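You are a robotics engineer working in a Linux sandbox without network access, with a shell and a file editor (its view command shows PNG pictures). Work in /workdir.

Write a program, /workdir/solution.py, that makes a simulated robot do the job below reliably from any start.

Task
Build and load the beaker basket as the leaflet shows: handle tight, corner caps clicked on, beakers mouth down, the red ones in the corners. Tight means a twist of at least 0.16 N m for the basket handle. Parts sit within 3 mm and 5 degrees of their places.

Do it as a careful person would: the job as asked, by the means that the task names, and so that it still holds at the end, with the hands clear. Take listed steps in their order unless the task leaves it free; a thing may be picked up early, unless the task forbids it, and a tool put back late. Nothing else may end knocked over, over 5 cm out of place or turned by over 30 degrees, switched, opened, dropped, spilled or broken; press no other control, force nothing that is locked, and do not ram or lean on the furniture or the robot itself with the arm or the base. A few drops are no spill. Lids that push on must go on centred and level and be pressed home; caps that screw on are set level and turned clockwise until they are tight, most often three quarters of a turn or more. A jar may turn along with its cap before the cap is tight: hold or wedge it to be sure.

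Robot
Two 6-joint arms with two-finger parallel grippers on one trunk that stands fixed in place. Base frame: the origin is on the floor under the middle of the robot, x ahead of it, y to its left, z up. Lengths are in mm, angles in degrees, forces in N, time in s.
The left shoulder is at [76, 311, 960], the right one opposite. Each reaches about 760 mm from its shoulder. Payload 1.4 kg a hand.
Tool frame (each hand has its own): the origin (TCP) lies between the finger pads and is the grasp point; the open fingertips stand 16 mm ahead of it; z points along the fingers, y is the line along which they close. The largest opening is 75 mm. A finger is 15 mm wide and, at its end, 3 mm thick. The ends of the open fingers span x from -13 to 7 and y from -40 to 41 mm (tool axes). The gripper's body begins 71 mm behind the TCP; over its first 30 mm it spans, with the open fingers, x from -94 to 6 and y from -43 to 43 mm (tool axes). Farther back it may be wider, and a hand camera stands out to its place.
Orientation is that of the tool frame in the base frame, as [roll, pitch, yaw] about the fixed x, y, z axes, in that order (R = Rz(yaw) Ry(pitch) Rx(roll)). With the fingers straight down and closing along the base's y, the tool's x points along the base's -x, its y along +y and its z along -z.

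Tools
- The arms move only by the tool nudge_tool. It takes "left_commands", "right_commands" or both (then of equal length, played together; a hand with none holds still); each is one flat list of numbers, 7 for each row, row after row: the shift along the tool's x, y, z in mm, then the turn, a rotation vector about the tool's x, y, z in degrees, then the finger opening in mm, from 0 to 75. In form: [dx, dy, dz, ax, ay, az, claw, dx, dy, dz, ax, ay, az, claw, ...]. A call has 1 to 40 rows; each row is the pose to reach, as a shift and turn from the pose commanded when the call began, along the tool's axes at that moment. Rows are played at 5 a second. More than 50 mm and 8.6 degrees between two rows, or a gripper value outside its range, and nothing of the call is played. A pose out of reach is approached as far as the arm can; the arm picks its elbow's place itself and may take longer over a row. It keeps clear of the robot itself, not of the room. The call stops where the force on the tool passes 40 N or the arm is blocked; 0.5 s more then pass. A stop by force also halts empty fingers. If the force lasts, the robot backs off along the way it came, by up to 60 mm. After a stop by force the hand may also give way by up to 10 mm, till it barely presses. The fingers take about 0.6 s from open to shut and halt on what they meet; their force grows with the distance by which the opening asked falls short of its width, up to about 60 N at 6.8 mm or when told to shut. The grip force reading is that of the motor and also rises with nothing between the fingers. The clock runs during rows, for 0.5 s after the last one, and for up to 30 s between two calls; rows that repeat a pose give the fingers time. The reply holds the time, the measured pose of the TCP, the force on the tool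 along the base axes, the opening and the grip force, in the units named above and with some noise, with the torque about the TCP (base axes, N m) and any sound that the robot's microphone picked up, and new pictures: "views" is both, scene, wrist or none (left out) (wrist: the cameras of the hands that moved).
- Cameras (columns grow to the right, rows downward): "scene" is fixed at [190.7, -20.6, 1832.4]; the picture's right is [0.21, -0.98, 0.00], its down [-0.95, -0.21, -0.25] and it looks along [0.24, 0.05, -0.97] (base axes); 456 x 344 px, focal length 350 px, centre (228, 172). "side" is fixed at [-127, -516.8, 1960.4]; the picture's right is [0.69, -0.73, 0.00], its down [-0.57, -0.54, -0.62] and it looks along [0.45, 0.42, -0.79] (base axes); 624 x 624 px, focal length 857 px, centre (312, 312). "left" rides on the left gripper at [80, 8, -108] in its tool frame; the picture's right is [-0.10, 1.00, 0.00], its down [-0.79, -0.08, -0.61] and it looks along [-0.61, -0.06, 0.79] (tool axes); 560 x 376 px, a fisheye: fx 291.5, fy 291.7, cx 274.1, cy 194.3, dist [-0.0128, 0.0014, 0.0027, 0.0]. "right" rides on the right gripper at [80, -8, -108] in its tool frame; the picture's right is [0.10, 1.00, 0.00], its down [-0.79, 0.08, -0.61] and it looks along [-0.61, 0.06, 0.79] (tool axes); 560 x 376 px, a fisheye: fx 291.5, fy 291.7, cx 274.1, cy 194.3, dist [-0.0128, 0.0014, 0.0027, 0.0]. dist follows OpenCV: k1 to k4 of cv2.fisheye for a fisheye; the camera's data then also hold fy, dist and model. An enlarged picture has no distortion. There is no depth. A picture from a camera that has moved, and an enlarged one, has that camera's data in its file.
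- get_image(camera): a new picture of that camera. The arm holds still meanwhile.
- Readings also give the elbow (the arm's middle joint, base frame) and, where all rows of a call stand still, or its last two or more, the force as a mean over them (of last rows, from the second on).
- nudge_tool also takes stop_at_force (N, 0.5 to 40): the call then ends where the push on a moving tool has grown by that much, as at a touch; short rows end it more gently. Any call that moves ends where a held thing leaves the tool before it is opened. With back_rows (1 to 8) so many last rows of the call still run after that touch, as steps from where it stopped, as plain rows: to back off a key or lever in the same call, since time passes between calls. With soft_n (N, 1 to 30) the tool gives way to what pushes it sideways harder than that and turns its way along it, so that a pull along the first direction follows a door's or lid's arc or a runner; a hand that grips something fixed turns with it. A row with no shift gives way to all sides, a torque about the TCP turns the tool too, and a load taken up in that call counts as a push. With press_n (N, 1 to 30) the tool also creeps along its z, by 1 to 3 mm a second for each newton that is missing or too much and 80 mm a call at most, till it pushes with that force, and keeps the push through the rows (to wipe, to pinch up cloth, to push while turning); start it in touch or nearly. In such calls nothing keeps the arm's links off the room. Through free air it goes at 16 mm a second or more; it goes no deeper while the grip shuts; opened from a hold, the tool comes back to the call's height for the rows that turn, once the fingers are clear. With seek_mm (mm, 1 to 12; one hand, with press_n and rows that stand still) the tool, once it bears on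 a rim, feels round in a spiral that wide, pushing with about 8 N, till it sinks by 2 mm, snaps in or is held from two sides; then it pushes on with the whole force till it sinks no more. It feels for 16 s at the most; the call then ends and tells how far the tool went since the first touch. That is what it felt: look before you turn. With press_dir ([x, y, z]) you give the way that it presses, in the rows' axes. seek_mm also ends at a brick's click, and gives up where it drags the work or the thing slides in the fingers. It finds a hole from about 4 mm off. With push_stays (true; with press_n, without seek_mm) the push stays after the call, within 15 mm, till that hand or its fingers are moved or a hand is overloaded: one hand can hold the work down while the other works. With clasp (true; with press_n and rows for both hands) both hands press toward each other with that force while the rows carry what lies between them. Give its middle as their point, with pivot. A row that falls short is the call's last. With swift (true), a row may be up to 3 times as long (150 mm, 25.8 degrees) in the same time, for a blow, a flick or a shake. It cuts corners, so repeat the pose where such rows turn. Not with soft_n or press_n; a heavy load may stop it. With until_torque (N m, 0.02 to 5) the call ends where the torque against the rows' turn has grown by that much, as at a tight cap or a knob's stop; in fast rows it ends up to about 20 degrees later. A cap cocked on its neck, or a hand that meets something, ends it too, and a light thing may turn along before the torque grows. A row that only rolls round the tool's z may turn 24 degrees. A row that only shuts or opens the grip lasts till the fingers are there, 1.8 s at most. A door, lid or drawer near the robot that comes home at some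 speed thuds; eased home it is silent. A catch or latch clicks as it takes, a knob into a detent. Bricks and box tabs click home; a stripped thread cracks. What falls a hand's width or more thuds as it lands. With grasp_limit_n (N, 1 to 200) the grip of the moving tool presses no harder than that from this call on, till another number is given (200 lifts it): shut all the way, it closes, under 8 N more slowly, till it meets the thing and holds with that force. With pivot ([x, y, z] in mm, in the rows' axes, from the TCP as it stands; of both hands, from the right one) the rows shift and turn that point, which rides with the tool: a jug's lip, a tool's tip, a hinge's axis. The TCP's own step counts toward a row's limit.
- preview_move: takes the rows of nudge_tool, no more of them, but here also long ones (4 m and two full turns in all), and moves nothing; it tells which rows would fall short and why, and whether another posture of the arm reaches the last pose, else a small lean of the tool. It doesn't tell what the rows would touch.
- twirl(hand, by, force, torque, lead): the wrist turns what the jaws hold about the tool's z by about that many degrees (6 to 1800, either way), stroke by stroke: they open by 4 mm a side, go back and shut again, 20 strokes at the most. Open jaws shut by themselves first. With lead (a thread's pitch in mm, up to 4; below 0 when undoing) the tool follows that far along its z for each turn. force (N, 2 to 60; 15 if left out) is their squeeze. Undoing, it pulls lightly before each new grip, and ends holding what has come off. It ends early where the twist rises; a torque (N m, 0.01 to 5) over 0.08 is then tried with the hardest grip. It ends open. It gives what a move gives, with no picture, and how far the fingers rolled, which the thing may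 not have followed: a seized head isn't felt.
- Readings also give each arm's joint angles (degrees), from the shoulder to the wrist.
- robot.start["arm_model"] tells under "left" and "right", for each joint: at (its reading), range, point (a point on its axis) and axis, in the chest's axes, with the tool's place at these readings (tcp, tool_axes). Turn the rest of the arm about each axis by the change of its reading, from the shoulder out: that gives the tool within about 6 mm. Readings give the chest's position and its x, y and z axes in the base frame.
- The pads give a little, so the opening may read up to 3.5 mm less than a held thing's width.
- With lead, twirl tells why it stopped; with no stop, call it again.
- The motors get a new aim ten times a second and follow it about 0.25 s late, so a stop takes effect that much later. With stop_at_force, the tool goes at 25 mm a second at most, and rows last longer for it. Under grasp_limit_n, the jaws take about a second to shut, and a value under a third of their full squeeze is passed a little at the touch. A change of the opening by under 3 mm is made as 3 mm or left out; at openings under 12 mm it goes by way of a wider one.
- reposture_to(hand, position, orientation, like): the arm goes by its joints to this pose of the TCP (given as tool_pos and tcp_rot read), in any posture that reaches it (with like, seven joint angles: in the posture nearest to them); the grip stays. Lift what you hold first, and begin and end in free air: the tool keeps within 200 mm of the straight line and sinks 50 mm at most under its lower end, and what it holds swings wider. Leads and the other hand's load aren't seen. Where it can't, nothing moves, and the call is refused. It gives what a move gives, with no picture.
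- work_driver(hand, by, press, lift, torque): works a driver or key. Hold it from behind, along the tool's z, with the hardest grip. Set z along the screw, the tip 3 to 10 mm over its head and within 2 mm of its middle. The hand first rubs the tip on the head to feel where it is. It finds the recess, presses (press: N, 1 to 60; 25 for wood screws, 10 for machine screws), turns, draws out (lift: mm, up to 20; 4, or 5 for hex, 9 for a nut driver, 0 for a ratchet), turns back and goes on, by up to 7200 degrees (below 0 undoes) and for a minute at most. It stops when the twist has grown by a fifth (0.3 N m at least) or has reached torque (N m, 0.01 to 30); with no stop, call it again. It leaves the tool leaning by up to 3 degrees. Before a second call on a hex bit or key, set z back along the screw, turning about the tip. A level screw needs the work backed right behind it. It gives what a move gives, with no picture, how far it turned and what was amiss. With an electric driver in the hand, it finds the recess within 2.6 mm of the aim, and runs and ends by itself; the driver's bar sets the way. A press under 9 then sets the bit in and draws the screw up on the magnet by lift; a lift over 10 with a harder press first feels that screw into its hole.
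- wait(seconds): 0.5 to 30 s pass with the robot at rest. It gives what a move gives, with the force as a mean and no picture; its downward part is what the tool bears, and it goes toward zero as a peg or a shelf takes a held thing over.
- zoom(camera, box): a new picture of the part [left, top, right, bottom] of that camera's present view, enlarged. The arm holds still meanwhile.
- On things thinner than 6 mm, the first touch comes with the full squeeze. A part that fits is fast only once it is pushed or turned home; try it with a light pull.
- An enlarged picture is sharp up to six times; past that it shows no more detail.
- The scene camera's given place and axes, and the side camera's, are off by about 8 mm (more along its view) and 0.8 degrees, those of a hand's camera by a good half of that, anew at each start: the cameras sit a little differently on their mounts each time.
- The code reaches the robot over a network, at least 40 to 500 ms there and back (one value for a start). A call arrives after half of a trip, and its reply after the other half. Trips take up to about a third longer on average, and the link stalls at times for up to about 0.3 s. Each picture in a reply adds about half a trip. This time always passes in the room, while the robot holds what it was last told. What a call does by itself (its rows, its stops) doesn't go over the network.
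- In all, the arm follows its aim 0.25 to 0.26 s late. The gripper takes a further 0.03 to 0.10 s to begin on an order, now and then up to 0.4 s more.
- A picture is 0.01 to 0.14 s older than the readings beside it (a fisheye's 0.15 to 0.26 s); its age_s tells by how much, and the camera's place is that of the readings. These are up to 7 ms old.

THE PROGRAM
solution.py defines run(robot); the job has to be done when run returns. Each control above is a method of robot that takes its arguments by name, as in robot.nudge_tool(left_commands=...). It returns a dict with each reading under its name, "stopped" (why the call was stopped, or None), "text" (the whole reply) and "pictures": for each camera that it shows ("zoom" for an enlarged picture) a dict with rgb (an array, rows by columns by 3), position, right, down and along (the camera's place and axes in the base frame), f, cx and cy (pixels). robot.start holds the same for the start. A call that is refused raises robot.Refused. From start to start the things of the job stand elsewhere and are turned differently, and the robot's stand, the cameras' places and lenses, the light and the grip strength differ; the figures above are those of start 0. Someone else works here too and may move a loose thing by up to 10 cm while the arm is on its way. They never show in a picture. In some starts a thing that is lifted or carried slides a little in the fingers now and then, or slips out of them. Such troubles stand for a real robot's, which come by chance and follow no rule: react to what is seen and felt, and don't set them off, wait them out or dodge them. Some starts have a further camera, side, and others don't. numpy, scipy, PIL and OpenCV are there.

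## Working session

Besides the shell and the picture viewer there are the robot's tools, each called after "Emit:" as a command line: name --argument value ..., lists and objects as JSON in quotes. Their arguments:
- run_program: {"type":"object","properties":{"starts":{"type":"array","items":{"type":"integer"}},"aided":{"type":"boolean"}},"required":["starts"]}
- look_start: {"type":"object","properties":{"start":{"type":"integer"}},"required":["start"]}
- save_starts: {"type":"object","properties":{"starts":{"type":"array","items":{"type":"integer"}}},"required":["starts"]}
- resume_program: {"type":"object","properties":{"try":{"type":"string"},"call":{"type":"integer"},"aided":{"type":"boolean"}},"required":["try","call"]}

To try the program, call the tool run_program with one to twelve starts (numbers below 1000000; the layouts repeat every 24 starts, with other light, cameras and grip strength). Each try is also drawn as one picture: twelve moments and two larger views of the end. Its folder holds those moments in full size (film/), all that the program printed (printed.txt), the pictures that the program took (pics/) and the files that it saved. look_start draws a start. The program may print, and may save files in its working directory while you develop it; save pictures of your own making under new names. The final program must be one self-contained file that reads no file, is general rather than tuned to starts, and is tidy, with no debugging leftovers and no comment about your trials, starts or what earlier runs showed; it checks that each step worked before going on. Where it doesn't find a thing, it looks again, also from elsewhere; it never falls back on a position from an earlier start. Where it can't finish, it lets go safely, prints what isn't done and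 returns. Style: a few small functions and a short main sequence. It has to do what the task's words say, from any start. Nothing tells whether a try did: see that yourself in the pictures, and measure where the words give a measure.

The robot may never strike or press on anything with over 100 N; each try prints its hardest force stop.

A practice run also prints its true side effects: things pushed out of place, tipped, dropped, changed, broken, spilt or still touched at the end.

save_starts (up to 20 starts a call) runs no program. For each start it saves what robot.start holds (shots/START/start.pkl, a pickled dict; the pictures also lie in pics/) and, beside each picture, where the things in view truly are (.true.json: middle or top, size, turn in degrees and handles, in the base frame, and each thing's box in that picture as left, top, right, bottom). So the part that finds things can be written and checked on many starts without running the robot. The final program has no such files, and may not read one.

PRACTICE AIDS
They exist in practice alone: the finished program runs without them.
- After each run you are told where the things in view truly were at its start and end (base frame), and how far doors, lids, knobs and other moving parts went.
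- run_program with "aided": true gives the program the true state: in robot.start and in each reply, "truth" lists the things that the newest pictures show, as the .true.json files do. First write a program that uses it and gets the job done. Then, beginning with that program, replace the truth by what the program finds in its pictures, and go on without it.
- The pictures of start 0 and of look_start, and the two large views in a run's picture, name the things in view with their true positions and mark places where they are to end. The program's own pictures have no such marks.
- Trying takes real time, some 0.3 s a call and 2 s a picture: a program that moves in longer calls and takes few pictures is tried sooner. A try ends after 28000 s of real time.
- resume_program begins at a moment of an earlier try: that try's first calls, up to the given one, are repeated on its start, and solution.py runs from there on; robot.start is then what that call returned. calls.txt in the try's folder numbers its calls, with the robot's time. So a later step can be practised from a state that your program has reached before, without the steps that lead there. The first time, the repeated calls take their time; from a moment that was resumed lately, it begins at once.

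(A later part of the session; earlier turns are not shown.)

```bash
cd /workdir && cat src/i_skills.py src/j_main.py
```

```text
# ---------------------------------------------------------------- taking and placing

CLEAR = 125
SQUEEZE = {'yellow': 40, 'teal': 40, 'red': 18, 'blue': 18, 'green': 50, 'black': 45}


def nearest(poses, T):
    return poses[np.argmin([norm(rotvec(one[:3, :3] @ T[:3, :3].T)) for one in poses])]


def take(cell, move):
    """Looks at the thing from close by and grips it."""
    arm, thing = move.arm, move.thing
    cell.park(but=arm)
    arm.claw = move.opening
    up = rising(move.start)
    arm.travel(arm.solve(shifted(move.start @ move.grip, 45 * up)), cell.things())
    before = thing.centre
    share, _ = refit(thing, cell.close_views(arm, thing), cell.things(thing), (7, 4, 2, 2), resting_spread(thing, 4))
    if share < .4 or norm(thing.centre - before) > 8:
        raise Trouble(f'the {NAMES[thing.kind]} is not where it was')
    move.start = nearest(stances(thing), move.start)
    grip = move.start @ move.grip
    point = apply(grip, PAD)
    arm.align(shifted(grip, 24 * up), point + 24 * up, 1.2)
    arm.line(grip, .5)
    arm.align(grip, point, 1.5)
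    arm.grip(0, SQUEEZE[thing.kind])
    if not .7 * WIDTHS[thing.kind] - 1 < arm.width < WIDTHS[thing.kind] + 4:
        raise Trouble(f'the grip on the {NAMES[thing.kind]} failed')
    arm.held = centred(inv(arm.tool) @ move.start, thing), thing
    cell.loose.remove(thing)


def centred(in_hand, thing):
    """The pose in the hand once the fingers have squared the thing up between them."""
    centre = apply(in_hand, Z * thing.height / 2)
    if thing.round:
        R = rot(-np.degrees(np.arcsin(in_hand[1, 2])) * unit(np.cross(in_hand[:3, 2], Y)))
    else:
        R = rot(np.degrees(np.cross(in_hand[:3, 1], Y)) * np.sign(in_hand[1, 1]))
    T = pose(R, PAD - R @ PAD) @ in_hand
    return shifted(T, -Y * apply(T, Z * thing.height / 2)[1])


def measure_held(cell, arm):
    """Finds the held thing in the pictures; it counts as having slid only where that fits them clearly better."""
    in_hand, thing = arm.held
    thing.pose = arm.tool @ in_hand
    views = cell.close_views(arm, thing)
    axes, trials = np.kron(np.eye(2), arm.tool[:3, :3]), []
    still = [2.5, 1, 2.5, .3, .6, .3] if thing.round else [2.5, 1.5, 2.5, 1, 4, 1]
    for spread, reaches, doubt in ((still, (4, 2.5, 2, 1.5), 0), ([8, 1.5, 8, 3, 12, 3], (14, 8, 4, 2, 1.5), .15 if thing.round else .04)):
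        thing.pose = arm.tool @ in_hand
        share = refit(thing, views, cell.things(), reaches, axes @ np.diag(1 / np.square(spread)) @ axes.T)[0]
        trials.append((share - doubt, thing.pose))
    share, thing.pose = max(trials, key=lambda trial: trial[0])
    if share < .25:
        raise Trouble(f'the {NAMES[thing.kind]} is not seen in the hand')
    arm.held = inv(arm.tool) @ thing.pose, thing


def holding(move, rise=0., turn_by=np.eye(4)):
    """The tool pose that puts the held thing so high over its place; a round thing keeps its turn."""
    (in_hand, thing), end = move.arm.held, move.end
    if thing.round and abs(end[2, 2]) > .9:
        D = (move.arm.tool @ in_hand)[:3, :3].T @ end[:3, :3]
        end = end @ pose(turn(2, np.degrees(np.arctan2(D[0, 1] - D[1, 0], D[0, 0] + D[1, 1]))))
    return shifted(end @ turn_by, rise * Z) @ inv(in_hand)


def foot(move):
    """Where the held thing's foot is, seen from its place."""
    return (inv(move.end) @ move.arm.tool @ move.arm.held[0])[:3, 3]


def height(move):
    return (move.end[:3, :3] @ foot(move))[2]


def hover(cell, move, rise, within, turn_by=np.eye(4)):
    """Holds the thing so high over its place, by the pictures."""
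    arm = move.arm
    for _ in range(3):
        aimed = shifted(move.end @ turn_by, rise * Z)[:3, 3]
        arm.align(holding(move, rise, turn_by), aimed, within, 0 if move.thing.round else 1.5, min(rise - .5, 3))
        measure_held(cell, arm)
        if norm((arm.tool @ arm.held[0] - move.end @ turn_by)[:2, 3]) < within + .6:
            return


def circling(force, turns=2):
    """Side forces that go round and grow."""
    return np.vstack([np.tile(ring(8), (turns, 1)) * np.linspace(.3, 1, 8 * turns)[:, None] * force, np.zeros((2, 3))])


def carry(cell, move, rise):
    arm = move.arm
    arm.travel(arm.solve(shifted(move.end, rise * Z) @ inv(arm.held[0])), cell.things())
    measure_held(cell, arm)


def release(cell, move):
    """Opens the fingers, draws back and looks where the thing has come to rest; a cap's click is proof enough."""
    arm, thing = move.arm, move.thing
    clicked = thing.kind == 'green' and move.place in cell.places
    thing.pose = move.end if clicked else shifted(arm.tool @ arm.held[0], -Z * height(move) * (thing.kind != 'black'))
    arm.held = None
    (cell.built if clicked else cell.loose).append(thing)
    arm.grip(arm.width + 11.5)
    arm.line(shifted(arm.tool, 45 * Z), .6)
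    if not clicked:
        if refit(thing, cell.close_views(arm, thing), cell.things(thing), (6, 3, 2, 1.5), resting_spread(thing, 4))[0] < .4:
            raise Trouble(f'the {NAMES[thing.kind]} is not where it was let go')
        if move.place in cell.places:
            cell.book(thing, move.place)


def set_divider(cell, move):
    """Dips one end into its slot, slides it up to the wall, levels the divider and presses it down."""
    arm, depth = move.arm, RIM - FLOOR
    carry(cell, move, depth + 24)
    first = max((1, -1), key=lambda side: arm.solve(holding(move, depth, pose(turn(1, 6 * side))))[2])
    for side in (first, first, -first, first, -first):
        dipped = pose(turn(1, 6 * side), (-1.5 * side, 0, 0))
        hover(cell, move, depth + 16, .8, dipped)
        against = pose(p=(5 * side, 0, 0))
        arm.line([holding(move, depth, dipped), holding(move, depth, against @ dipped), holding(move, depth - 14, against)], .25)
        measure_held(cell, arm)
        if move.thing.points()[::2, 2].max() < RIM - 3:
            arm.line(holding(move, 0), .4)
            arm.push(-8 * Z, PAD)
            measure_held(cell, arm)
            if height(move) < 4:
                return
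        arm.line(holding(move, depth + 16), .4)
    raise Trouble('the divider does not go into its slots')


def set_beaker(cell, move):
    """Lowers the beaker into its cell and centres it just over the floor."""
    carry(cell, move, LIFT + 4)
    hover(cell, move, LIFT, 1.5)
    move.arm.line(holding(move, 5), .5)
    hover(cell, move, 2.5, .7)


def press_home(move):
    """Presses harder and harder, as long as the cap stays on its peg, till a snap is heard."""
    arm = move.arm
    for force in (12, 17, 22, 27, 32):
        if 'snap' not in arm.sounds and norm(foot(move)[:2]) < 5 and -4.5 < height(move) < 5:
            with suppress(Trouble):
                arm.push(-force * Z, PAD)


def set_cap(cell, move):
    """Wiggles the cap onto its peg and presses it home; where it sticks, the next try aims to the other side."""
    arm, beside = move.arm, np.zeros(3)
    carry(cell, move, 30)
    arm.sounds = ''
    for _ in range(5):
        hover(cell, move, PEG - RIM + 4, .6, pose(p=beside))
        arm.line(holding(move, 4, pose(p=beside)), .3)
        for side, inward in ((2, 0), (3, 1), (3.5, 1.5)):
            if height(move) > 2.5 and norm(foot(move)[:2]) < 4 and 'snap' not in arm.sounds:
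                to_peg = move.end[:3, :3] @ -unit(foot(move) * (1, 1, 0))
                arm.push(-1.5 * side * Z, arm.held[0][:3, 3], circling(side) + inward * to_peg)
        if 'snap' not in arm.sounds:
            measure_held(cell, arm)
            press_home(move)
        if 'snap' in arm.sounds:
            return
        beside = np.clip((beside - foot(move)) * (.7, .7, 0), -2.5, 2.5)
        arm.line(shifted(arm.tool, (PEG - RIM + 7 - height(move)) * Z), .4)
    raise Trouble('the cap does not click on')


def set_handle(cell, move):
    arm = move.arm
    carry(cell, move, LIFT + 4)
    hover(cell, move, LIFT - 4, 1.5)
    for _ in range(5):
        hover(cell, move, STUD - BOSS + 6, .8)
        arm.line(holding(move, 2), .3)
        if height(move) > 7:
            arm.push(-2 * Z, arm.held[0][:3, 3], circling(1))
        measure_held(cell, arm)
        if height(move) < 7:
            return
        arm.line(holding(move, STUD - BOSS + 8), .4)
    raise Trouble('the handle does not go onto its stud')


def set_down(cell, move):
    carry(cell, move, LIFT)
    move.arm.line(holding(move, 8), .5)
    move.arm.line(holding(move, -1), .3)


# ---------------------------------------------------------------- screwing the handle on

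ON_KNOB, TIGHT = np.array([-2, 0, 5.]), .25


def on_knob(handle, yaw, tilt):
    R = aim(yaw, tilt)
    return pose(R, apply(handle.pose, KNOB * Z) - R @ ON_KNOB)


def best_stroke(cell, handle):
    """The arm, tilt and yaws that give a long clockwise turn of the knob with the hand nearly upright."""
    strokes, yaws = [], np.arange(126, -127, -7)
    for arm in cell.arms:
        for tilt in range(5, 56, 5):
            q = arm.solve(on_knob(handle, yaws, tilt))
            good = (reachable(q) > 8) & (q[:, 2] > 58) & (arm.clearance(q, 55, cell.things(handle)) > 10)
            for part in np.split(yaws, np.flatnonzero(np.diff(good)) + 1):
                if good[yaws == part[0]]:
                    spare = max(len(part) - 20, 0) // 2
                    strokes.append((min(len(part), 20) - tilt / 5, arm, tilt, part[spare:len(part) - spare]))
    if not strokes:
        raise Trouble('the handle is out of reach')
    return max(strokes, key=lambda stroke: stroke[0])[1:]


def stroke(arm, handle, tilt, yaws, twists):
    """Turns the knob step by step, bearing down so that the basket stays put; tells whether it has come tight."""
    yaw = yaws[0]
    while yaw > yaws[-1]:
        free = np.median(twists)
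        yaw = max(yaw - (3 if max(twists[-3:]) > free + TIGHT / 3 else 12), yaws[-1])
        T = on_knob(handle, yaw, tilt)
        q = arm.solve(shifted(T, np.clip((apply(arm.tool, ON_KNOB) - apply(T, ON_KNOB))[2], -4, 4) * Z))
        arm.send([q + arm.drag(q - arm.q) + arm.lead(q, -9 * Z)] * 2)
        twists.append(arm.reply[arm.side + '_ft_torque'][2])
        if twists[-1] > free + TIGHT and twists[-2] > free + TIGHT / 2:
            return True
    return False


def tighten(cell, handle):
    """Turns the knob clockwise, stroke by stroke, till the twist has risen well over what counts as tight."""
    arm, tilt, yaws = best_stroke(cell, handle)
    cell.park(but=arm)
    arm.claw, twists = 55, [.05] * 4
    arm.travel(arm.solve(shifted(on_knob(handle, yaws[0], tilt), 40 * Z)), cell.things())
    for _ in range(2500 // np.ptp(yaws)):
        if refit(handle, cell.close_views(arm, handle), cell.things(handle), (5, 3, 2), [3, 3, 2, 3, 3, 1])[0] < .3:
            cell.built.remove(handle)
            raise Trouble('the handle has left its stud')
        arm.align(on_knob(handle, yaws[0], tilt), apply(handle.pose, KNOB * Z), 1.)
        arm.grip(0, SQUEEZE['black'])
        cell.tight = stroke(arm, handle, tilt, yaws, twists)
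        arm.send([arm.q])
        arm.grip(55)
        if cell.tight:
            return arm.rise(CLEAR + 30)
        arm.line(on_knob(handle, yaws[::-1], tilt))
    raise Trouble('the handle does not come tight')


# ---------------------------------------------------------------- the job

SETTERS = {'yellow': set_divider, 'teal': set_divider, 'black': set_handle, 'green': set_cap, 'red': set_beaker, 'blue': set_beaker}


def fill(cell, place):
    """Brings a part to its place, or to a spot on the table from which that is easier."""
    move = cell.plan(place)
    arm = move.arm
    take(cell, move)
    for attempt in range(4):
        if attempt == 3:
            move.reverse()
        try:
            if attempt:
                arm.rise(CLEAR)
            else:
                arm.line(shifted(arm.tool, LIFT * rising(move.start)), .6)
            (SETTERS[place.kind] if move.place is place else set_down)(cell, move)
            break
        except Trouble as trouble:
            if not arm.holds() or attempt == 3:
                raise
            print('Trying again:', trouble)
    release(cell, move)


def let_go(cell):
    """Sets down whatever is still held, opens the hands and takes them clear."""
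    for arm in cell.arms:
        if arm.holds():
            with suppress(Trouble):
                arm.line(shifted(arm.tool, (8 - arm.tool[2, 3]) * Z), .3, stop_at_force=8)
        arm.held = None
        with suppress(Trouble):
            if arm.claw == 0:
                arm.grip(min(arm.width + 12, 75))
            arm.rise(CLEAR)
    cell.park()


def build(cell):
    """Works through the leaflet; after a setback it clears its hands and looks over the table anew."""
    tries, lost = Counter(), True
    while cell.undone():
        place = cell.undone()[0]
        tries[place] += 1
        if tries[place] > 10:
            raise Trouble(f'a {NAMES[place.kind]} could not be put in place')
        try:
            if lost:
                let_go(cell)
                cell.survey()
                lost = False
            if cell.part_at(place):
                tighten(cell, cell.part_at(place))
            else:
                fill(cell, place)
            if not cell.undone():
                cell.inspect()
        except Trouble as trouble:
            print('Setback:', trouble)
            lost = True


def run(robot):
    cell = Cell(robot)
    try:
        cell.register_cameras()
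        for arm in cell.arms:
            cell.calibrate(arm)
        build(cell)
    except (Trouble, robot.Refused) as trouble:
        print('Giving up:', trouble)
    with suppress(Trouble, robot.Refused):
        let_go(cell)
    left = [NAMES[place.kind] for place in cell.undone()]
    print('Not done: ' + ', '.join(left) if left else 'The basket is built and loaded.')
```

```bash
cd /workdir && cat dev/dbg.py dev/x1.py dev/mk.sh dev/ed.py && cat tmp/p4.py && cat tmp/k4.py && ls runs | tail -30
```

```text
# ================================================================ development hooks
import pickle, time, traceback
np.set_printoptions(precision=2, suppress=True, linewidth=220)
OUT = open('out.txt', 'w'); LOG = []; VIEWS = []; STATE = {}
real_print = print; T00 = time.time()
def P(*a): real_print('%6.1f' % STATE.get('t', 0), *a, file=OUT, flush=True)
def keep(view, tag):
    d = dict(tag=tag, pose=view.pose, told=view.told, f=view.f, middle=view.middle, t=STATE.get('t', 0), png=cv2.imencode('.png', view.rgb)[1], screens=[(s.kind, s.pose, s.pieces) for s in view.screens])
    with open('views.pkl', 'ab') as f: pickle.dump(d, f)
    STATE['nv'] = STATE.get('nv', -1) + 1; return STATE['nv']
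def wrap(owner, name):
    def deco(f):
        old = getattr(owner, name) if owner else globals()[name]
        new = lambda *a, **k: f(old, *a, **k)
        setattr(owner, name, new) if owner else globals().__setitem__(name, new)
    return deco
@wrap(Arm, 'read')
def _(old, s, r):
    old(s, r); STATE['t'] = r.get('clock', 0)
    if r.get('stopped'): P('STOP', s.side, r['stopped'], r[s.side + '_ft_force'], r[s.side + '_ft_torque'], s.width)
    for line in r.get('text', '').splitlines():
        if not line.startswith(('left', 'right', 'clock', 'chest', 'stopped', 'heard')) and s.q is not None and r is not s.robot.start: P('TEXT', line[:200])
    if STATE['t'] > STATE.get('limit', 2300) or STATE.get('prints', 0) > STATE.get('maxprints', 9): STATE['limit'] = STATE['maxprints'] = 1e9; raise SystemExit('dev limit')
    if 'heard' in r: P('KEY heard', repr(r['heard']))
@wrap(Arm, 'send')
def _(old, s, c, **k):
    q0 = s.q
    try: old(s, c, **k)
    finally: LOG.append(dict(what='send', side=s.side, t=STATE['t'], c=np.array(c), q0=q0, q=s.q, w=s.width, claw=s.claw, fr=s.friction.copy(), F=np.r_[s.reply[s.side + '_ft_force'], s.reply[s.side + '_ft_torque']]))
@wrap(Arm, 'learn')
def _(old, s, view, known):
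    e = offset(view.pose, s.camera(s.q, s.slack, s.model), s.tool[:3, 3]); old(s, view, known)
    LOG.append(dict(what='learn', side=s.side, q=s.q, slack=s.slack, C=view.pose, known=known, base=s.base, mount=s.mount, model=s.model.copy())); P('learn', s.side, len(s.sightings), e)
job = run
def print(*a): STATE['prints'] = STATE.get('prints', 0) + 1; P('PRINT', *a); real_print('%.0f' % STATE.get('t', 0), *[str(x)[:70] for x in a])
@wrap(None, 'stroke')
def _(old, arm, h, tilt, yaws, twists):
    n = len(twists); m = len(LOG)
    try: return old(arm, h, tilt, yaws, twists)
    finally:
        P('  STROKE', (100 * np.array(twists[n:])).round().astype(int), 'Fz', np.array([e['F'][2] for e in LOG[m:]]).round().astype(int))
        if 'truth' in arm.robot.start: P('  TRUE', [(t['centre'], t['yaw'], t['tilt']) for t in truth('handle') + truth('divider')[:1]])
@wrap(None, 'best_stroke')
def _(old, *a):
    r = old(*a); P('STROKES', r[0].side, r[1], r[2][[0, -1]]); return r
@wrap(None, 'locate_basket')
def _(old, *a):
    r = old(*a); STATE.setdefault('shares', []).append(r[1]); return r
@wrap(None, 'sits')
def _(old, thing, place):
    r = old(thing, place); P('  SITS' if r else '  OFF', thing.kind, thing.centre - place.centre, 'tilt %.1f' % np.degrees(np.arccos(min(1, thing.pose[2, 2])))); return r
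def run(robot):
    STATE['robot'] = robot = Counted(robot)
    try: main(robot)
    except BaseException: P(traceback.format_exc()); real_print(traceback.format_exc()[-300:])
    finally:
        pickle.dump(LOG, open('log.pkl', 'wb')); P('cpu', time.process_time(), 'MB', __import__('resource').getrusage(0).ru_maxrss // 1024, 'wall', time.time() - T00)
def truth(kind=None):
    r = STATE['robot'].get_image(camera='scene'); t = r.get('truth') or []; t = t['things'] if isinstance(t, dict) else t
    return [x for x in t if kind is None or kind in x['name']]
@wrap(None, 'refit')
def _(old, thing, views, others, reaches, spread):
    T = thing.pose; r = old(thing, views, others, reaches, spread)
    if not STATE.get('seeking'):
        if STATE.get('lastviews') is not views: STATE['lastviews'] = views; STATE['ids'] = [keep(v, 'close') for v in views]
        P('  refit', thing.kind, STATE['ids'], '%.2f %d' % r, 'at', thing.centre, 'moved', offset(thing.pose, T, thing.centre))
        LOG.append(dict(what='refit', t=STATE['t'], kind=thing.kind, ids=STATE['ids'], T0=T, T=thing.pose, others=[(o.kind, o.pose, o.pieces) for o in others], reaches=reaches, spread=spread, share=r[0]))
    return r
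@wrap(Cell, 'seek')
def _(old, s, views, fallen):
    ids = [keep(v, 'survey') for v in views] if not fallen else ''
    STATE['seeking'] = 1; old(s, views, fallen); STATE['seeking'] = 0; P('seek', fallen, ids, [(t.kind[:3], *t.centre.round().astype(int).tolist()) for t in s.loose])
    LOG.append(dict(what='seek', ids=ids, built=[(o.kind, o.pose) for o in s.built], loose=[(o.kind, o.pose) for o in s.loose]))
@wrap(Cell, 'plan')
def _(old, s, place):
    m = old(s, place); P('PLAN', m.thing.kind, m.place.pose[:3, 3], 'RELAY' * (m.place is not place), m.arm.side, 'from', m.thing.centre, 'tilt %.0f cost %.1f' % (np.degrees(np.arctan2(m.grip[0, 2], -m.grip[2, 2])), m.cost), 'at', apply(m.grip, PAD), 'rooms', np.array(m.rooms), 'open', m.opening, 'q', m.arm.solve(m.start @ m.grip).round(), m.arm.solve(m.end @ m.grip).round()); return m
@wrap(Arm, 'align')
def _(old, s, goal, point, *a):
    n = len(LOG); e0 = offset(goal, s.tool, apply(s.tool @ inv(goal), point)); old(s, goal, point, *a)
    P('  align', len(LOG) - n, 'calls', e0[:3], '->', offset(goal, s.tool, apply(s.tool @ inv(goal), point)))
def where(s): return (s.tool @ s.held[0])[:3, 3] if s.held else apply(s.tool, PAD)
@wrap(Arm, 'line')
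def _(old, s, goal, *a, **k):
    old(s, goal, *a, **k); P('  line', where(s), 'err', offset(s.tool, np.reshape(goal, (-1, 4, 4))[-1], where(s)))
@wrap(Arm, 'push')
def _(old, s, force, *a, **k):
    w = where(s); old(s, force, *a, **k); P('  push', force, w, '->', where(s), 'F', s.sounds)
@wrap(Arm, 'grip')
def _(old, s, *a, **k):
    old(s, *a, **k); P('  grip', a, s.width, s.reply[s.side + '_grip_force'])
class Counted:
    def __init__(s, r): s.r, s.start, s.Refused = r, r.start, r.Refused
    def __getattr__(s, name):
        def call(**k):
            STATE['calls'] = STATE.get('calls', 0) + 1; r = getattr(s.r, name)(**k); STATE['text'] = r.get('text'); return r
        return call
def tdump(t): return dict(t.__dict__)
def tload(d): t = Thing.__new__(Thing); t.__dict__.update(d); return t
LISTS = ('loose', 'built', 'places')
def checkpoint(c, step=None):
    n = STATE['calls']; P('CHECKPOINT', n, step)
    pickle.dump(dict(start={k: v for k, v in c.robot.start.items()} if 'ck' not in STATE else STATE['ck'], arms=[{k: v for k, v in a.__dict__.items() if k not in ('robot', 'held', 'reply', 'lens')} | dict(reply={k: v for k, v in a.reply.items() if k != 'pictures'}, lens={k: v for k, v in a.lens.items() if k != 'rgb'}) for a in c.arms], held=[a.held and (a.held[0], tdump(a.held[1])) for a in c.arms], step=step,
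        rest={k: v for k, v in c.__dict__.items() if k not in ('robot', 'arms', 'basket', 'clicked') + LISTS}, lists={k: list(map(tdump, getattr(c, k))) for k in LISTS}, basket=tdump(c.basket)), open(f'ck{n}.pkl', 'wb'))
    STATE.setdefault('ck', f'ck{n}.pkl')
def restore(robot, run, n):
    d = pickle.load(open(f'/workdir/runs/{run}/ck{n}.pkl', 'rb')); c = Cell.__new__(Cell); robot.start = d['start'] if isinstance(d['start'], dict) else pickle.load(open(f'/workdir/runs/{run}/' + d['start'], 'rb'))['start']; STATE['calls'] = n; STATE['step'] = d['step']
    c.robot, c.arms, c.basket = robot, [], tload(d['basket']); c.__dict__.update(d['rest']); c.__dict__.update({k: list(map(tload, v)) for k, v in d['lists'].items()})
    for a, h in zip(d['arms'], d['held']):
        A = Arm.__new__(Arm); A.__dict__.update(a); A.robot = robot; A.held = h and (h[0], tload(h[1])); c.arms.append(A)
    return c
@wrap(Cell, 'follow_basket')
def _(old, s):
    T = s.basket.pose; STATE['shares'] = []; r = old(s); sh = STATE['shares']
    if s.basket.pose is not T or len(sh) > 1: P('  BASKET', offset(s.basket.pose, np.eye(4), np.zeros(3))[[0, 1, 5]], 'share %.2f %.2f' % (sh[0], max(sh)), len(sh))
    return r
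@wrap(None, 'fill')
def _(old, c, place):
    checkpoint(c, c.places.index(place)); old(c, place)
@wrap(None, 'tighten')
def _(old, c, h):
    checkpoint(c, 'tighten'); old(c, h)
def true_near(c, thing):
    t = truth()
    if not t: return
    if 'B' not in STATE: STATE['B'] = np.r_[np.round((inv(c.arms[0].stand(c.arms[0].model))[:2, 3] + c.arms[0].foot[:2] - (45, 40)) / 50) * 50 + (45, 40), 742]
    x = min(t, key=lambda x: norm(x['centre'] - STATE['B'] - thing.centre)); P('  TRUE', x['name'], x['centre'] - STATE['B'], 'yaw', x['yaw'], 'tilt', x['tilt'])
@wrap(None, 'release')
def _(old, c, move):
    thing = move.thing
    try: old(c, move)
    finally:
        if 'truth' in c.robot.start: true_near(c, thing)
def main(robot): job(robot)
#!/bin/bash
cd /workdir; cat src/[a-z]_*.py > solution.py; if [ -n "$1" ]; then cat dev/dbg.py >> solution.py; for f in "$@"; do cat dev/$f.py >> solution.py; done; fi; python3 -m py_compile solution.py; wc -l solution.py
def sub(p, *pairs):
    p = '/workdir/' + (p if '/' in p else 'src/' + p); s = open(p).read()
    for a, b in pairs:
        assert a in s, (p, a)
        s = s.replace(a, b)
    open(p, 'w').write(s)
def cut(p, a, b, new):
    p = '/workdir/' + (p if '/' in p else 'src/' + p); s = open(p).read(); i = s.index(a); j = s.index(b, i) if b else len(s)
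    open(p, 'w').write(s[:i] + new + s[j:])
exec(open('/workdir/dev/lib.py').read())
for start in map(int, sys.argv[1:]):
    c = Cell.__new__(Cell); c.arms = fake_arms(start); c.rng = np.random.default_rng(0); c.basket, c.places, c.built, c.tight = Thing('basket'), leaflet_places(), [], False
    c.loose = true_things(start); rows = []; t0 = time.time()
    for k, t in enumerate([t for t in c.loose if t.kind == 'red']): t.kind = 'red' if k % 2 else 'blue'
    for place in c.places:
        for _ in range(4):
            try: m = c.plan(place)
            except Trouble as e: rows.append(place.kind[0] + ('-' if 'was found' in str(e) else ' NOWAY')); c.built.append(place); break
            rows.append('%s%s%.0f%s' % (m.thing.kind[0], m.arm.side[0].upper(), m.cost, ('(%.0f,%.0f)' % m.rooms) * int(min(m.rooms) < 2)) + '>' * (m.place is not place)); m.thing.pose = m.end
            if m.place is place: c.loose.remove(m.thing); c.built.append(m.thing); break
    print(start, ' '.join(rows), '%.0fs' % (time.time() - t0), flush=True)
s=open('tmp/k2.py').read(); exec(s[:s.index('im=np.full')])
from scipy.optimize import minimize
extra=[(1,[72, 34.6, 119.6, 34.7, 126.9, -77.5]),(1,[-5.7, -1.3, 157.5, -4.9, 86.5, -4.7]),(-1,[52.7,22.3,126,10.6,103.6,42.1])]
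def boxd(P,a,b): 
    u,v=P[...,0]-a,P[...,2]-b
    return np.hypot(np.maximum(u,0),np.maximum(v,0))+np.minimum(np.maximum(u,v),0)
def model(x,T,pts,foot):
    a,b=x[:2]; S=x[2:2+4*K].reshape(K,4); P=apply(T,S[:,:3]); rad=S[:,3]
    P=np.concatenate([P,pts[:,3:5]],1); rad=np.r_[rad,x[-4:-2]]
    d=boxd(P,a,b)-rad
    u=norm(P[...,:2]-foot[:,None,:2])-x[-2]; v=P[...,2]-x[-1]
    d2=np.hypot(np.maximum(u,0),np.maximum(v,0))+np.minimum(np.maximum(u,v),0)-rad
    return np.minimum(d,d2)
K=3
def loss(x):
    d=model(x,T,pts,foot).min(1); return np.logaddexp(0,np.where(bad,d,-d)/3).sum()+1e-4*((x-x0)**2).sum()
best=[]
rng=np.random.default_rng(0)
for t in range(8):
    x0=np.r_[150,850, 86,0,-118,35, -44,0,-100,70, -60,0,-170,60, 50,50, 50,980]+rng.normal(0,12,18)*(t>0)
    r=minimize(loss,x0,method='BFGS',options=dict(maxiter=150)); d=model(r.x,T,pts,foot); m=d.min(1)
    print('%.1f'%r.fun,((m<0)!=bad).sum(),r.x.round(),np.bincount(d.argmin(1)[bad]), 'worst bad', np.sort(m[bad])[-3:].round(), 'worst good', np.sort(m[~bad])[:3].round())
020_start2
020_start5
021_start0
021_start10
021_start12
021_start13
021_start17
021_start19
021_start22
021_start4
021_start6
021_start7
022_start0
022_start1
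022_start17
022_start6
023_start25
023_start26
023_start27
023_start32
023_start33
023_start35
023_start38
023_start39
023_start40
023_start42
023_start44
023_start47
024_start0
025_start0
```

```bash
cd /workdir && cat dev/lib.py; cat tmp/f5.py; cat tmp/b1.py; cat tmp/v.py
```

```text
import glob, pickle, time, sys, os, json
for _f in sorted(glob.glob('/workdir/src/[a-z]_*.py')): exec(compile(open(_f).read(), _f, 'exec'))
np.set_printoptions(precision=2, suppress=True, linewidth=220)
def draw(v, P, col=(0, 0, 255), im=None, k=2, r=9):
    im = cv2.resize(v.rgb[..., ::-1], None, fx=k, fy=k, interpolation=cv2.INTER_CUBIC) if im is None else im
    for u in (v.px(P) + .5) * k - .5:
        if np.abs(u).max() < 5000: cv2.circle(im, tuple(np.round(u * 8).astype(int)), r, col, -1, cv2.LINE_AA, 3)
    return im
def sheet(ims, cols, w, out='/workdir/tmp/a.png', names=None):
    T = []
    for i, im in enumerate(ims):
        s = w / max(im.shape[:2]); t = cv2.resize(im, None, fx=s, fy=s, interpolation=cv2.INTER_AREA)
        if names: cv2.putText(t, str(names[i]), (3, 14), 0, .5, (0, 255, 255), 1)
        T.append(t)
    rows = []
    for i in range(0, len(T), cols):
        h = max(t.shape[0] for t in T[i:i + cols]); r = np.zeros((h, w * cols, 3), 'u1')
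        for j, t in enumerate(T[i:i + cols]): r[:t.shape[0], j * w:j * w + t.shape[1]] = t[:, :w]
        rows.append(r)
    cv2.imwrite(out, np.vstack(rows))
def load_views(run, ids=None):
    out = []
    with open(f'/workdir/runs/{run}/views.pkl', 'rb') as f:
        while True:
            try: d = pickle.load(f)
            except EOFError: return out
            if ids is not None and len(out) not in ids:
                out.append(None)
                if len(out) > max(ids): return out
                continue
            v = View(dict(rgb=cv2.imdecode(d['png'], 1), f=d['f'], cx=d['middle'][0] + .5, cy=d['middle'][1] + .5, position=d['told'][:3, 3], right=d['told'][:3, 0], down=d['told'][:3, 1], along=d['told'][:3, 2]))
            v.pose, v.tag, v.t, v.blur = d['pose'], d['tag'], d['t'], d.get('blur', .8); v.screens = [Thing(*s) for s in d['screens']]; out.append(v)
def show(v, things, k=1):
    im = cv2.resize(v.rgb[..., ::-1], None, fx=k, fy=k, interpolation=cv2.INTER_CUBIC)
    for t in things:
        P, _ = outline(t, v)
        if len(P): draw(v, P[v.shows(P, [o for o in things if o is not t])], (255, 0, 255), im, k, 5)
    return im
def truth_of(start):
    out = {}
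    for f in glob.glob(f'/workdir/shots/{start % 24}/pics/*.true.json'):
        for t in json.load(open(f))['things']: out[tuple(t['centre'])] = t
    return list(out.values())
def basket_of(start):
    c = min((t['centre'] for t in truth_of(start) if t['name'] == 'divider'), key=lambda c: c[1])
    return np.array([round((c[0] - 60) / 50) * 50 - 5, round((c[1] + 220) / 50) * 50 + 40, 742.])
def fake_arms(start):
    st = pickle.load(open('/workdir/shots/0/start.pkl', 'rb')); Arm.reset = lambda s, q: None; out = []
    for side in ('right', 'left'):
        A = Arm(type('R', (), dict(start=st)), side); A.base = pose(p=A.foot - basket_of(start)); out.append(A)
    return out
KNOBS = [74, 133, 3, 68, 80, -5, 0, 90, -130, -74, 67, 39, -8, 18, -54, -160, 155, -89, 180, -4, 128, -78, 18, 39]
def true_things(start, flip=0):
    B = basket_of(start); out = []; n = 0
    for t in sorted(truth_of(start), key=lambda t: -t['centre'][1]):
        c = np.array(t['centre']) - B
        if t['name'] == 'divider': kind = 'yellow' if n < 2 else 'teal'; n += 1; R = turn(2, t['yaw']) @ turn(0, -t['tilt'] if t['tilt'] < 90 else 0)
        elif 'beaker' in t['name']: kind, R = 'red', np.eye(3)
        elif 'cap' in t['name']: kind, R = 'green', np.eye(3)
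        else: kind, R = 'black', turn(2, KNOBS[start % 24] + 180 * flip) @ turn(1, 88 if t['tilt'] > 85 else 82)
        th = Thing(kind); th.pose = pose(R, c - R @ th.centre); out.append(th)
    extra = json.load(open('/workdir/dev/caps.json')).get(str(start % 24))
    return out + ([Thing('green', pose(p=extra + [0]))] if extra else [])
exec(open('dev/lib.py').read())
def samples(run, side):
    out=[]
    for e in pickle.load(open(f'runs/{run}/log.pkl','rb')):
        if e['what']!='send' or e['side']!=side or len(e['c'])<5: continue
        c=e['c']
        if np.abs(c[-2]-c[-3]).max()>1e-9 or np.abs(c[-1]-c[-2]).max()>3.1: continue
        lead=c[-2]-c[-1]; moved=e['q']-e['q0']
        out.append((e['t'],e['q'],lead,c[-2]-e['q'],moved,c[-1]-e['q0'],e['claw']==0, len(c)))
    return out
if __name__=='__main__':
  for run in sys.argv[1:]:
    for side,sg in (('right',1),('left',-1)):
        S=samples(run,side); q=np.array([s[1] for s in S]); lead=np.array([s[2] for s in S]); need=np.array([s[3] for s in S]); mv=np.array([s[4] for s in S])
        reach=norm(links(q,sg)[1][:,4,:2]); print(run,side,len(S))
        for j in range(6):
            row=f'  j{j+1}'
            for way in (1,-1):
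                ok=(lead[:,j]*way>0)&(mv[:,j]*way>.5)
                x=q[:,0] if j==0 else reach if j<3 else q[:,j]
                edges=[-60,-20,15,35,80] if j==0 else [0,260,330,400,600] if j<3 else [-90,0,25,50,90] if j==3 else [0,60,90,120,180] if j==4 else [-120,-40,0,40,120]
                row+=' |'+''.join(' %5.2f~%.2f(%3d)'%(np.median(v),1.5*np.median(np.abs(v-np.median(v))),len(v)) if len(v:=need[ok&(x>a)&(x<=b),j])>2 else ' '*16 for a,b in zip(edges,edges[1:]))
            print(row)
exec(open('/workdir/dev/lib.py').read())
run,t=sys.argv[1],float(sys.argv[2])
L = pickle.load(open(f'/workdir/runs/{run}/log.pkl', 'rb'))
e=[e for e in L if e['what']=='refit' and e['t']>=t][0]; O=[Thing(*o) for o in e['others']]
v=load_views(run,e['ids'])[e['ids'][0]]; T=v.screens[0].pose; s=[x for x in L if x['what']=='send' and x['t']<=e['t']][-1]
print(s['side'],s['q'],s['w'],s['F'],'eye',v.eye,'tcp',T[:3,3])
b=hand_balls(s['w']); P=apply(T,b[:,:3])
for o in O:
    d=o.distance(P)-b[:,3]; i=d.argmin()
    if d[i]<40: print(o.kind,o.centre,'%.1f'%d[i],b[i],P[i])
print('knob in tool',apply(inv(T),[apply(o.pose,Z*105) for o in O if o.kind=='black'][0]))
exec(open('/workdir/dev/lib.py').read())
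# usage: v.py run cols w id id ...   (draws the first refit that used each view)
run, cols, w = sys.argv[1], int(sys.argv[2]), int(sys.argv[3]); ids = list(map(int, sys.argv[4:]))
V = load_views(run, ids); L = pickle.load(open(f'/workdir/runs/{run}/log.pkl', 'rb')); ims = []
for i in ids:
    R = [e for e in L if e['what'] == 'refit' and i in e['ids']]
    things = [Thing(R[0]['kind'], R[0]['T'])] if R else []
    ims.append(show(V[i], things, max(1, round(w / max(V[i].size)))))
sheet(ims, cols, w, names=ids)
```

```bash
cd /workdir && grep -n "left the tool" runs/02*/out.txt | cut -c1-220; echo; grep -v -E "learn|stops so far" runs/023_start47/out.txt | awk '$1>1040' | head -70 | cut -c1-230
```

```text
runs/020_start2/out.txt:457: 896.2 STOP right stopped in row 6 (right hand): the held thing left the tool; the commanded pose is now the measured one [0.7, -0.1, -0.4] [0.01, 0.0, -0.04] 6.2
runs/020_start2/out.txt:458: 897.0 PRINT Setback: stopped in row 6 (right hand): the held thing left the tool; the commanded pose is now the measured one
runs/020_start5/out.txt:1532:2200.3 STOP right stopped in row 8 (right hand): the held thing left the tool; the commanded pose is now the measured one [0.1, 1.2, -1.4] [0.03, -0.03, -0.03] 13.7
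runs/020_start5/out.txt:1535:2201.2 PRINT Setback: stopped in row 8 (right hand): the held thing left the tool; the commanded pose is now the measured one
runs/021_start4/out.txt:469:1064.0 STOP left stopped in row 9 (left hand): the held thing left the tool; the commanded pose is now the measured one [0.0, -0.2, -1.3] [0.01, 0.04, 0.02] 9.5
runs/021_start4/out.txt:470:1065.0 PRINT Setback: stopped in row 9 (left hand): the held thing left the tool; the commanded pose is now the measured one
runs/023_start47/out.txt:566:1002.5 STOP left stopped in row 8 (left hand): the held thing left the tool; the commanded pose is now the measured one [-0.4, 0.3, -0.8] [-0.02, -0.03, -0.03] 21.8
runs/023_start47/out.txt:567:1003.3 PRINT Trying again: stopped in row 8 (left hand): the held thing left the tool; the commanded pose is now the measured one
runs/023_start47/out.txt:598:1089.5 STOP left stopped in row 7 (left hand): the held thing left the tool; the commanded pose is now the measured one [-0.3, 0.2, -0.4] [0.0, -0.04, 0.0] 22.4
runs/023_start47/out.txt:599:1090.2 PRINT Trying again: stopped in row 7 (left hand): the held thing left the tool; the commanded pose is now the measured one

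1045.9   BASKET [-1.88 -0.54  0.  ] share 0.64 0.64 26
1045.9   refit red [300, 301, 302] 0.29 136 at [ 32.23 348.74  36.27] moved [ 2.08 -1.44  0.17  0.02 -0.07  0.08]
1045.9 PRINT Setback: the red beaker is not where it was
1049.2   line [ 27.69 351.   117.09] err [-0.68  0.18 -1.08 -0.02 -0.1   0.02]
1070.8   refit red [303, 304, 305, 306, 307, 308] 0.01 208 at [-63.88 -62.54  42.  ] moved [ 0.  0.  0. -0.  0. -0.]
1070.8 seek False [309, 310, 311, 312, 313, 314] [('red', 148, 235, 37), ('blu', 128, 157, 37)]
1070.8 seek True  [('red', 148, 235, 38), ('blu', 128, 157, 37), ('red', 44, 356, 22)]
1070.8 CHECKPOINT 813 14
1070.8 PLAN red [-63.88 -62.54   6.  ]  left from [147.5  235.21  37.71] tilt 35 cost 4.7 at [ 0.  0. 63.] rooms [13.66  7.03] open 60.0 q [18. 49. 77. 19. 88.  0.] [56. 51. 72. 22. 93.  7.]
1080.5   refit red [315, 316, 317] 0.86 173 at [146.5  237.13  36.64] moved [-1.02  1.92 -1.07  0.01 -0.06  0.55]
1083.0   line [146.37 236.42  88.16] err [-0.13 -0.72  0.51  0.09  0.05 -0.26]
1083.0   align 1 calls [  0.03   1.27 -21.54] -> [ 0.13  0.72 -0.51 -0.09 -0.05  0.26]
1084.8   line [145.22 237.07  62.96] err [-1.28 -0.07 -0.67 -0.14  0.33  0.08]
1084.8   align 0 calls [1.28 0.06 0.68] -> [ 1.28  0.06  0.68  0.14 -0.33 -0.08]
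1087.3   grip (0, 18) 36.9 15.0
1089.5 STOP left stopped in row 7 (left hand): the held thing left the tool; the commanded pose is now the measured one [-0.3, 0.2, -0.4] [0.0, -0.04, 0.0] 22.4
1090.2 PRINT Trying again: stopped in row 7 (left hand): the held thing left the tool; the commanded pose is now the measured one
1092.2   line [143.09 236.66  84.69] err [-1.55  0.13 -5.47  0.23  0.51 -0.01]
1097.6   BASKET [-1.88 -0.54  0.  ] share 0.63 0.63 26
1097.6   refit red [318, 319, 320] 0.06 154 at [-68.26 -64.55 108.51] moved [ 0.04 -0.07  0.18  0.01  0.01 -0.  ]
1097.6   refit red [318, 319, 320] 0.06 153 at [-68.26 -64.55 109.  ] moved [ 0.03 -0.06  0.68 -1.21 -1.09  0.01]
1097.6 PRINT Setback: the red beaker is not seen in the hand
1100.2   grip (12.0,) 12.0 0.1
1125.4   refit red [321, 322, 323, 324, 325, 326] 0.01 212 at [-63.88 -62.54  42.  ] moved [ 0.  0.  0. -0.  0. -0.]
1125.4 seek False [327, 328, 329, 330, 331, 332] [('blu', 124, 153, 36)]
1125.4 seek True  [('blu', 124, 153, 36), ('red', 44, 356, 21), ('red', 166, 177, 22)]
1125.4 CHECKPOINT 845 14
1125.4 PRINT Setback: no way to bring a red beaker to its place
1147.7   refit red [333, 334, 335, 336, 337, 338] 0.01 189 at [-63.88 -62.54  42.  ] moved [ 0.  0.  0. -0.  0. -0.]
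1147.7 seek False [339, 340, 341, 342, 343, 344] [('blu', 124, 153, 36)]
1147.7 seek True  [('blu', 124, 153, 36), ('red', 45, 356, 22), ('red', 166, 177, 21)]
1147.7 CHECKPOINT 859 14
1147.7 PRINT Setback: no way to bring a red beaker to its place
1170.2   refit red [345, 346, 347, 348, 349, 350] 0.01 210 at [-63.88 -62.54  42.  ] moved [ 0.  0.  0. -0.  0. -0.]
1170.2 seek False [351, 352, 353, 354, 355, 356] [('blu', 124, 154, 36)]
1170.2 seek True  [('blu', 124, 154, 36), ('red', 44, 356, 22), ('red', 166, 177, 22)]
1170.2 CHECKPOINT 873 14
1170.2 PRINT Setback: no way to bring a red beaker to its place
1193.8   refit red [357, 358, 359, 360, 361, 362] 0.01 230 at [-63.88 -62.54  42.  ] moved [ 0.  0.  0. -0.  0. -0.]
1193.8 seek False [363, 364, 365, 366, 367, 368] [('blu', 124, 153, 36)]
1193.8 seek True  [('blu', 124, 154, 37), ('red', 44, 356, 22), ('red', 166, 177, 22)]
1193.8 CHECKPOINT 887 14
1193.8 PRINT Setback: no way to bring a red beaker to its place
1216.5   refit red [369, 370, 371, 372, 373, 374] 0.01 196 at [-63.88 -62.54  42.  ] moved [-0.  0.  0. -0.  0.  0.]
1216.5 seek False [375, 376, 377, 378, 379, 380] [('blu', 124, 154, 36)]
1216.5 seek True  [('blu', 124, 154, 36), ('red', 45, 356, 22), ('red', 166, 177, 22)]
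1216.5 CHECKPOINT 901 14
1216.5 PRINT Setback: no way to bring a red beaker to its place
1225.0 Traceback (most recent call last):
  File "solution.py", line 1671, in run
    try: main(robot)
         ~~~~^^^^^^^
  File "solution.py", line 1750, in main
    def main(robot): job(robot)
                     ~~~^^^^^^^
  File "solution.py", line 1610, in run
    build(cell)
    ~~~~~^^^^^^
  File "solution.py", line 1591, in build
    cell.survey()
    ~~~~~~~~~~~^^
  File "solution.py", line 1139, in survey
    views += self.overview(self.arms[int(target[1] > 0)], target)
             ~~~~~~~~~~~~~^^^^^^^^^^^^^^^^^^^^^^^^^^^^^^^^^^^^^^^
  File "solution.py", line 1110, in overview
    arm.travel(choice[norm((choice - choice.mean(0)) / (choice.std(0) + 1)).argmin()], self.things())
    ~~~~~~~~~~^^^^^^^^^^^^^^^^^^^^^^^^^^^^^^^^^^^^^^^^^^^^^^^^^^^^^^^^^^^^^^^^^^^^^^^^^^^^^^^^^^^^^^^
  File "solution.py", line 890, in travel
    self.glide(path)
    ~~~~~~~~~~^^^^^^
```

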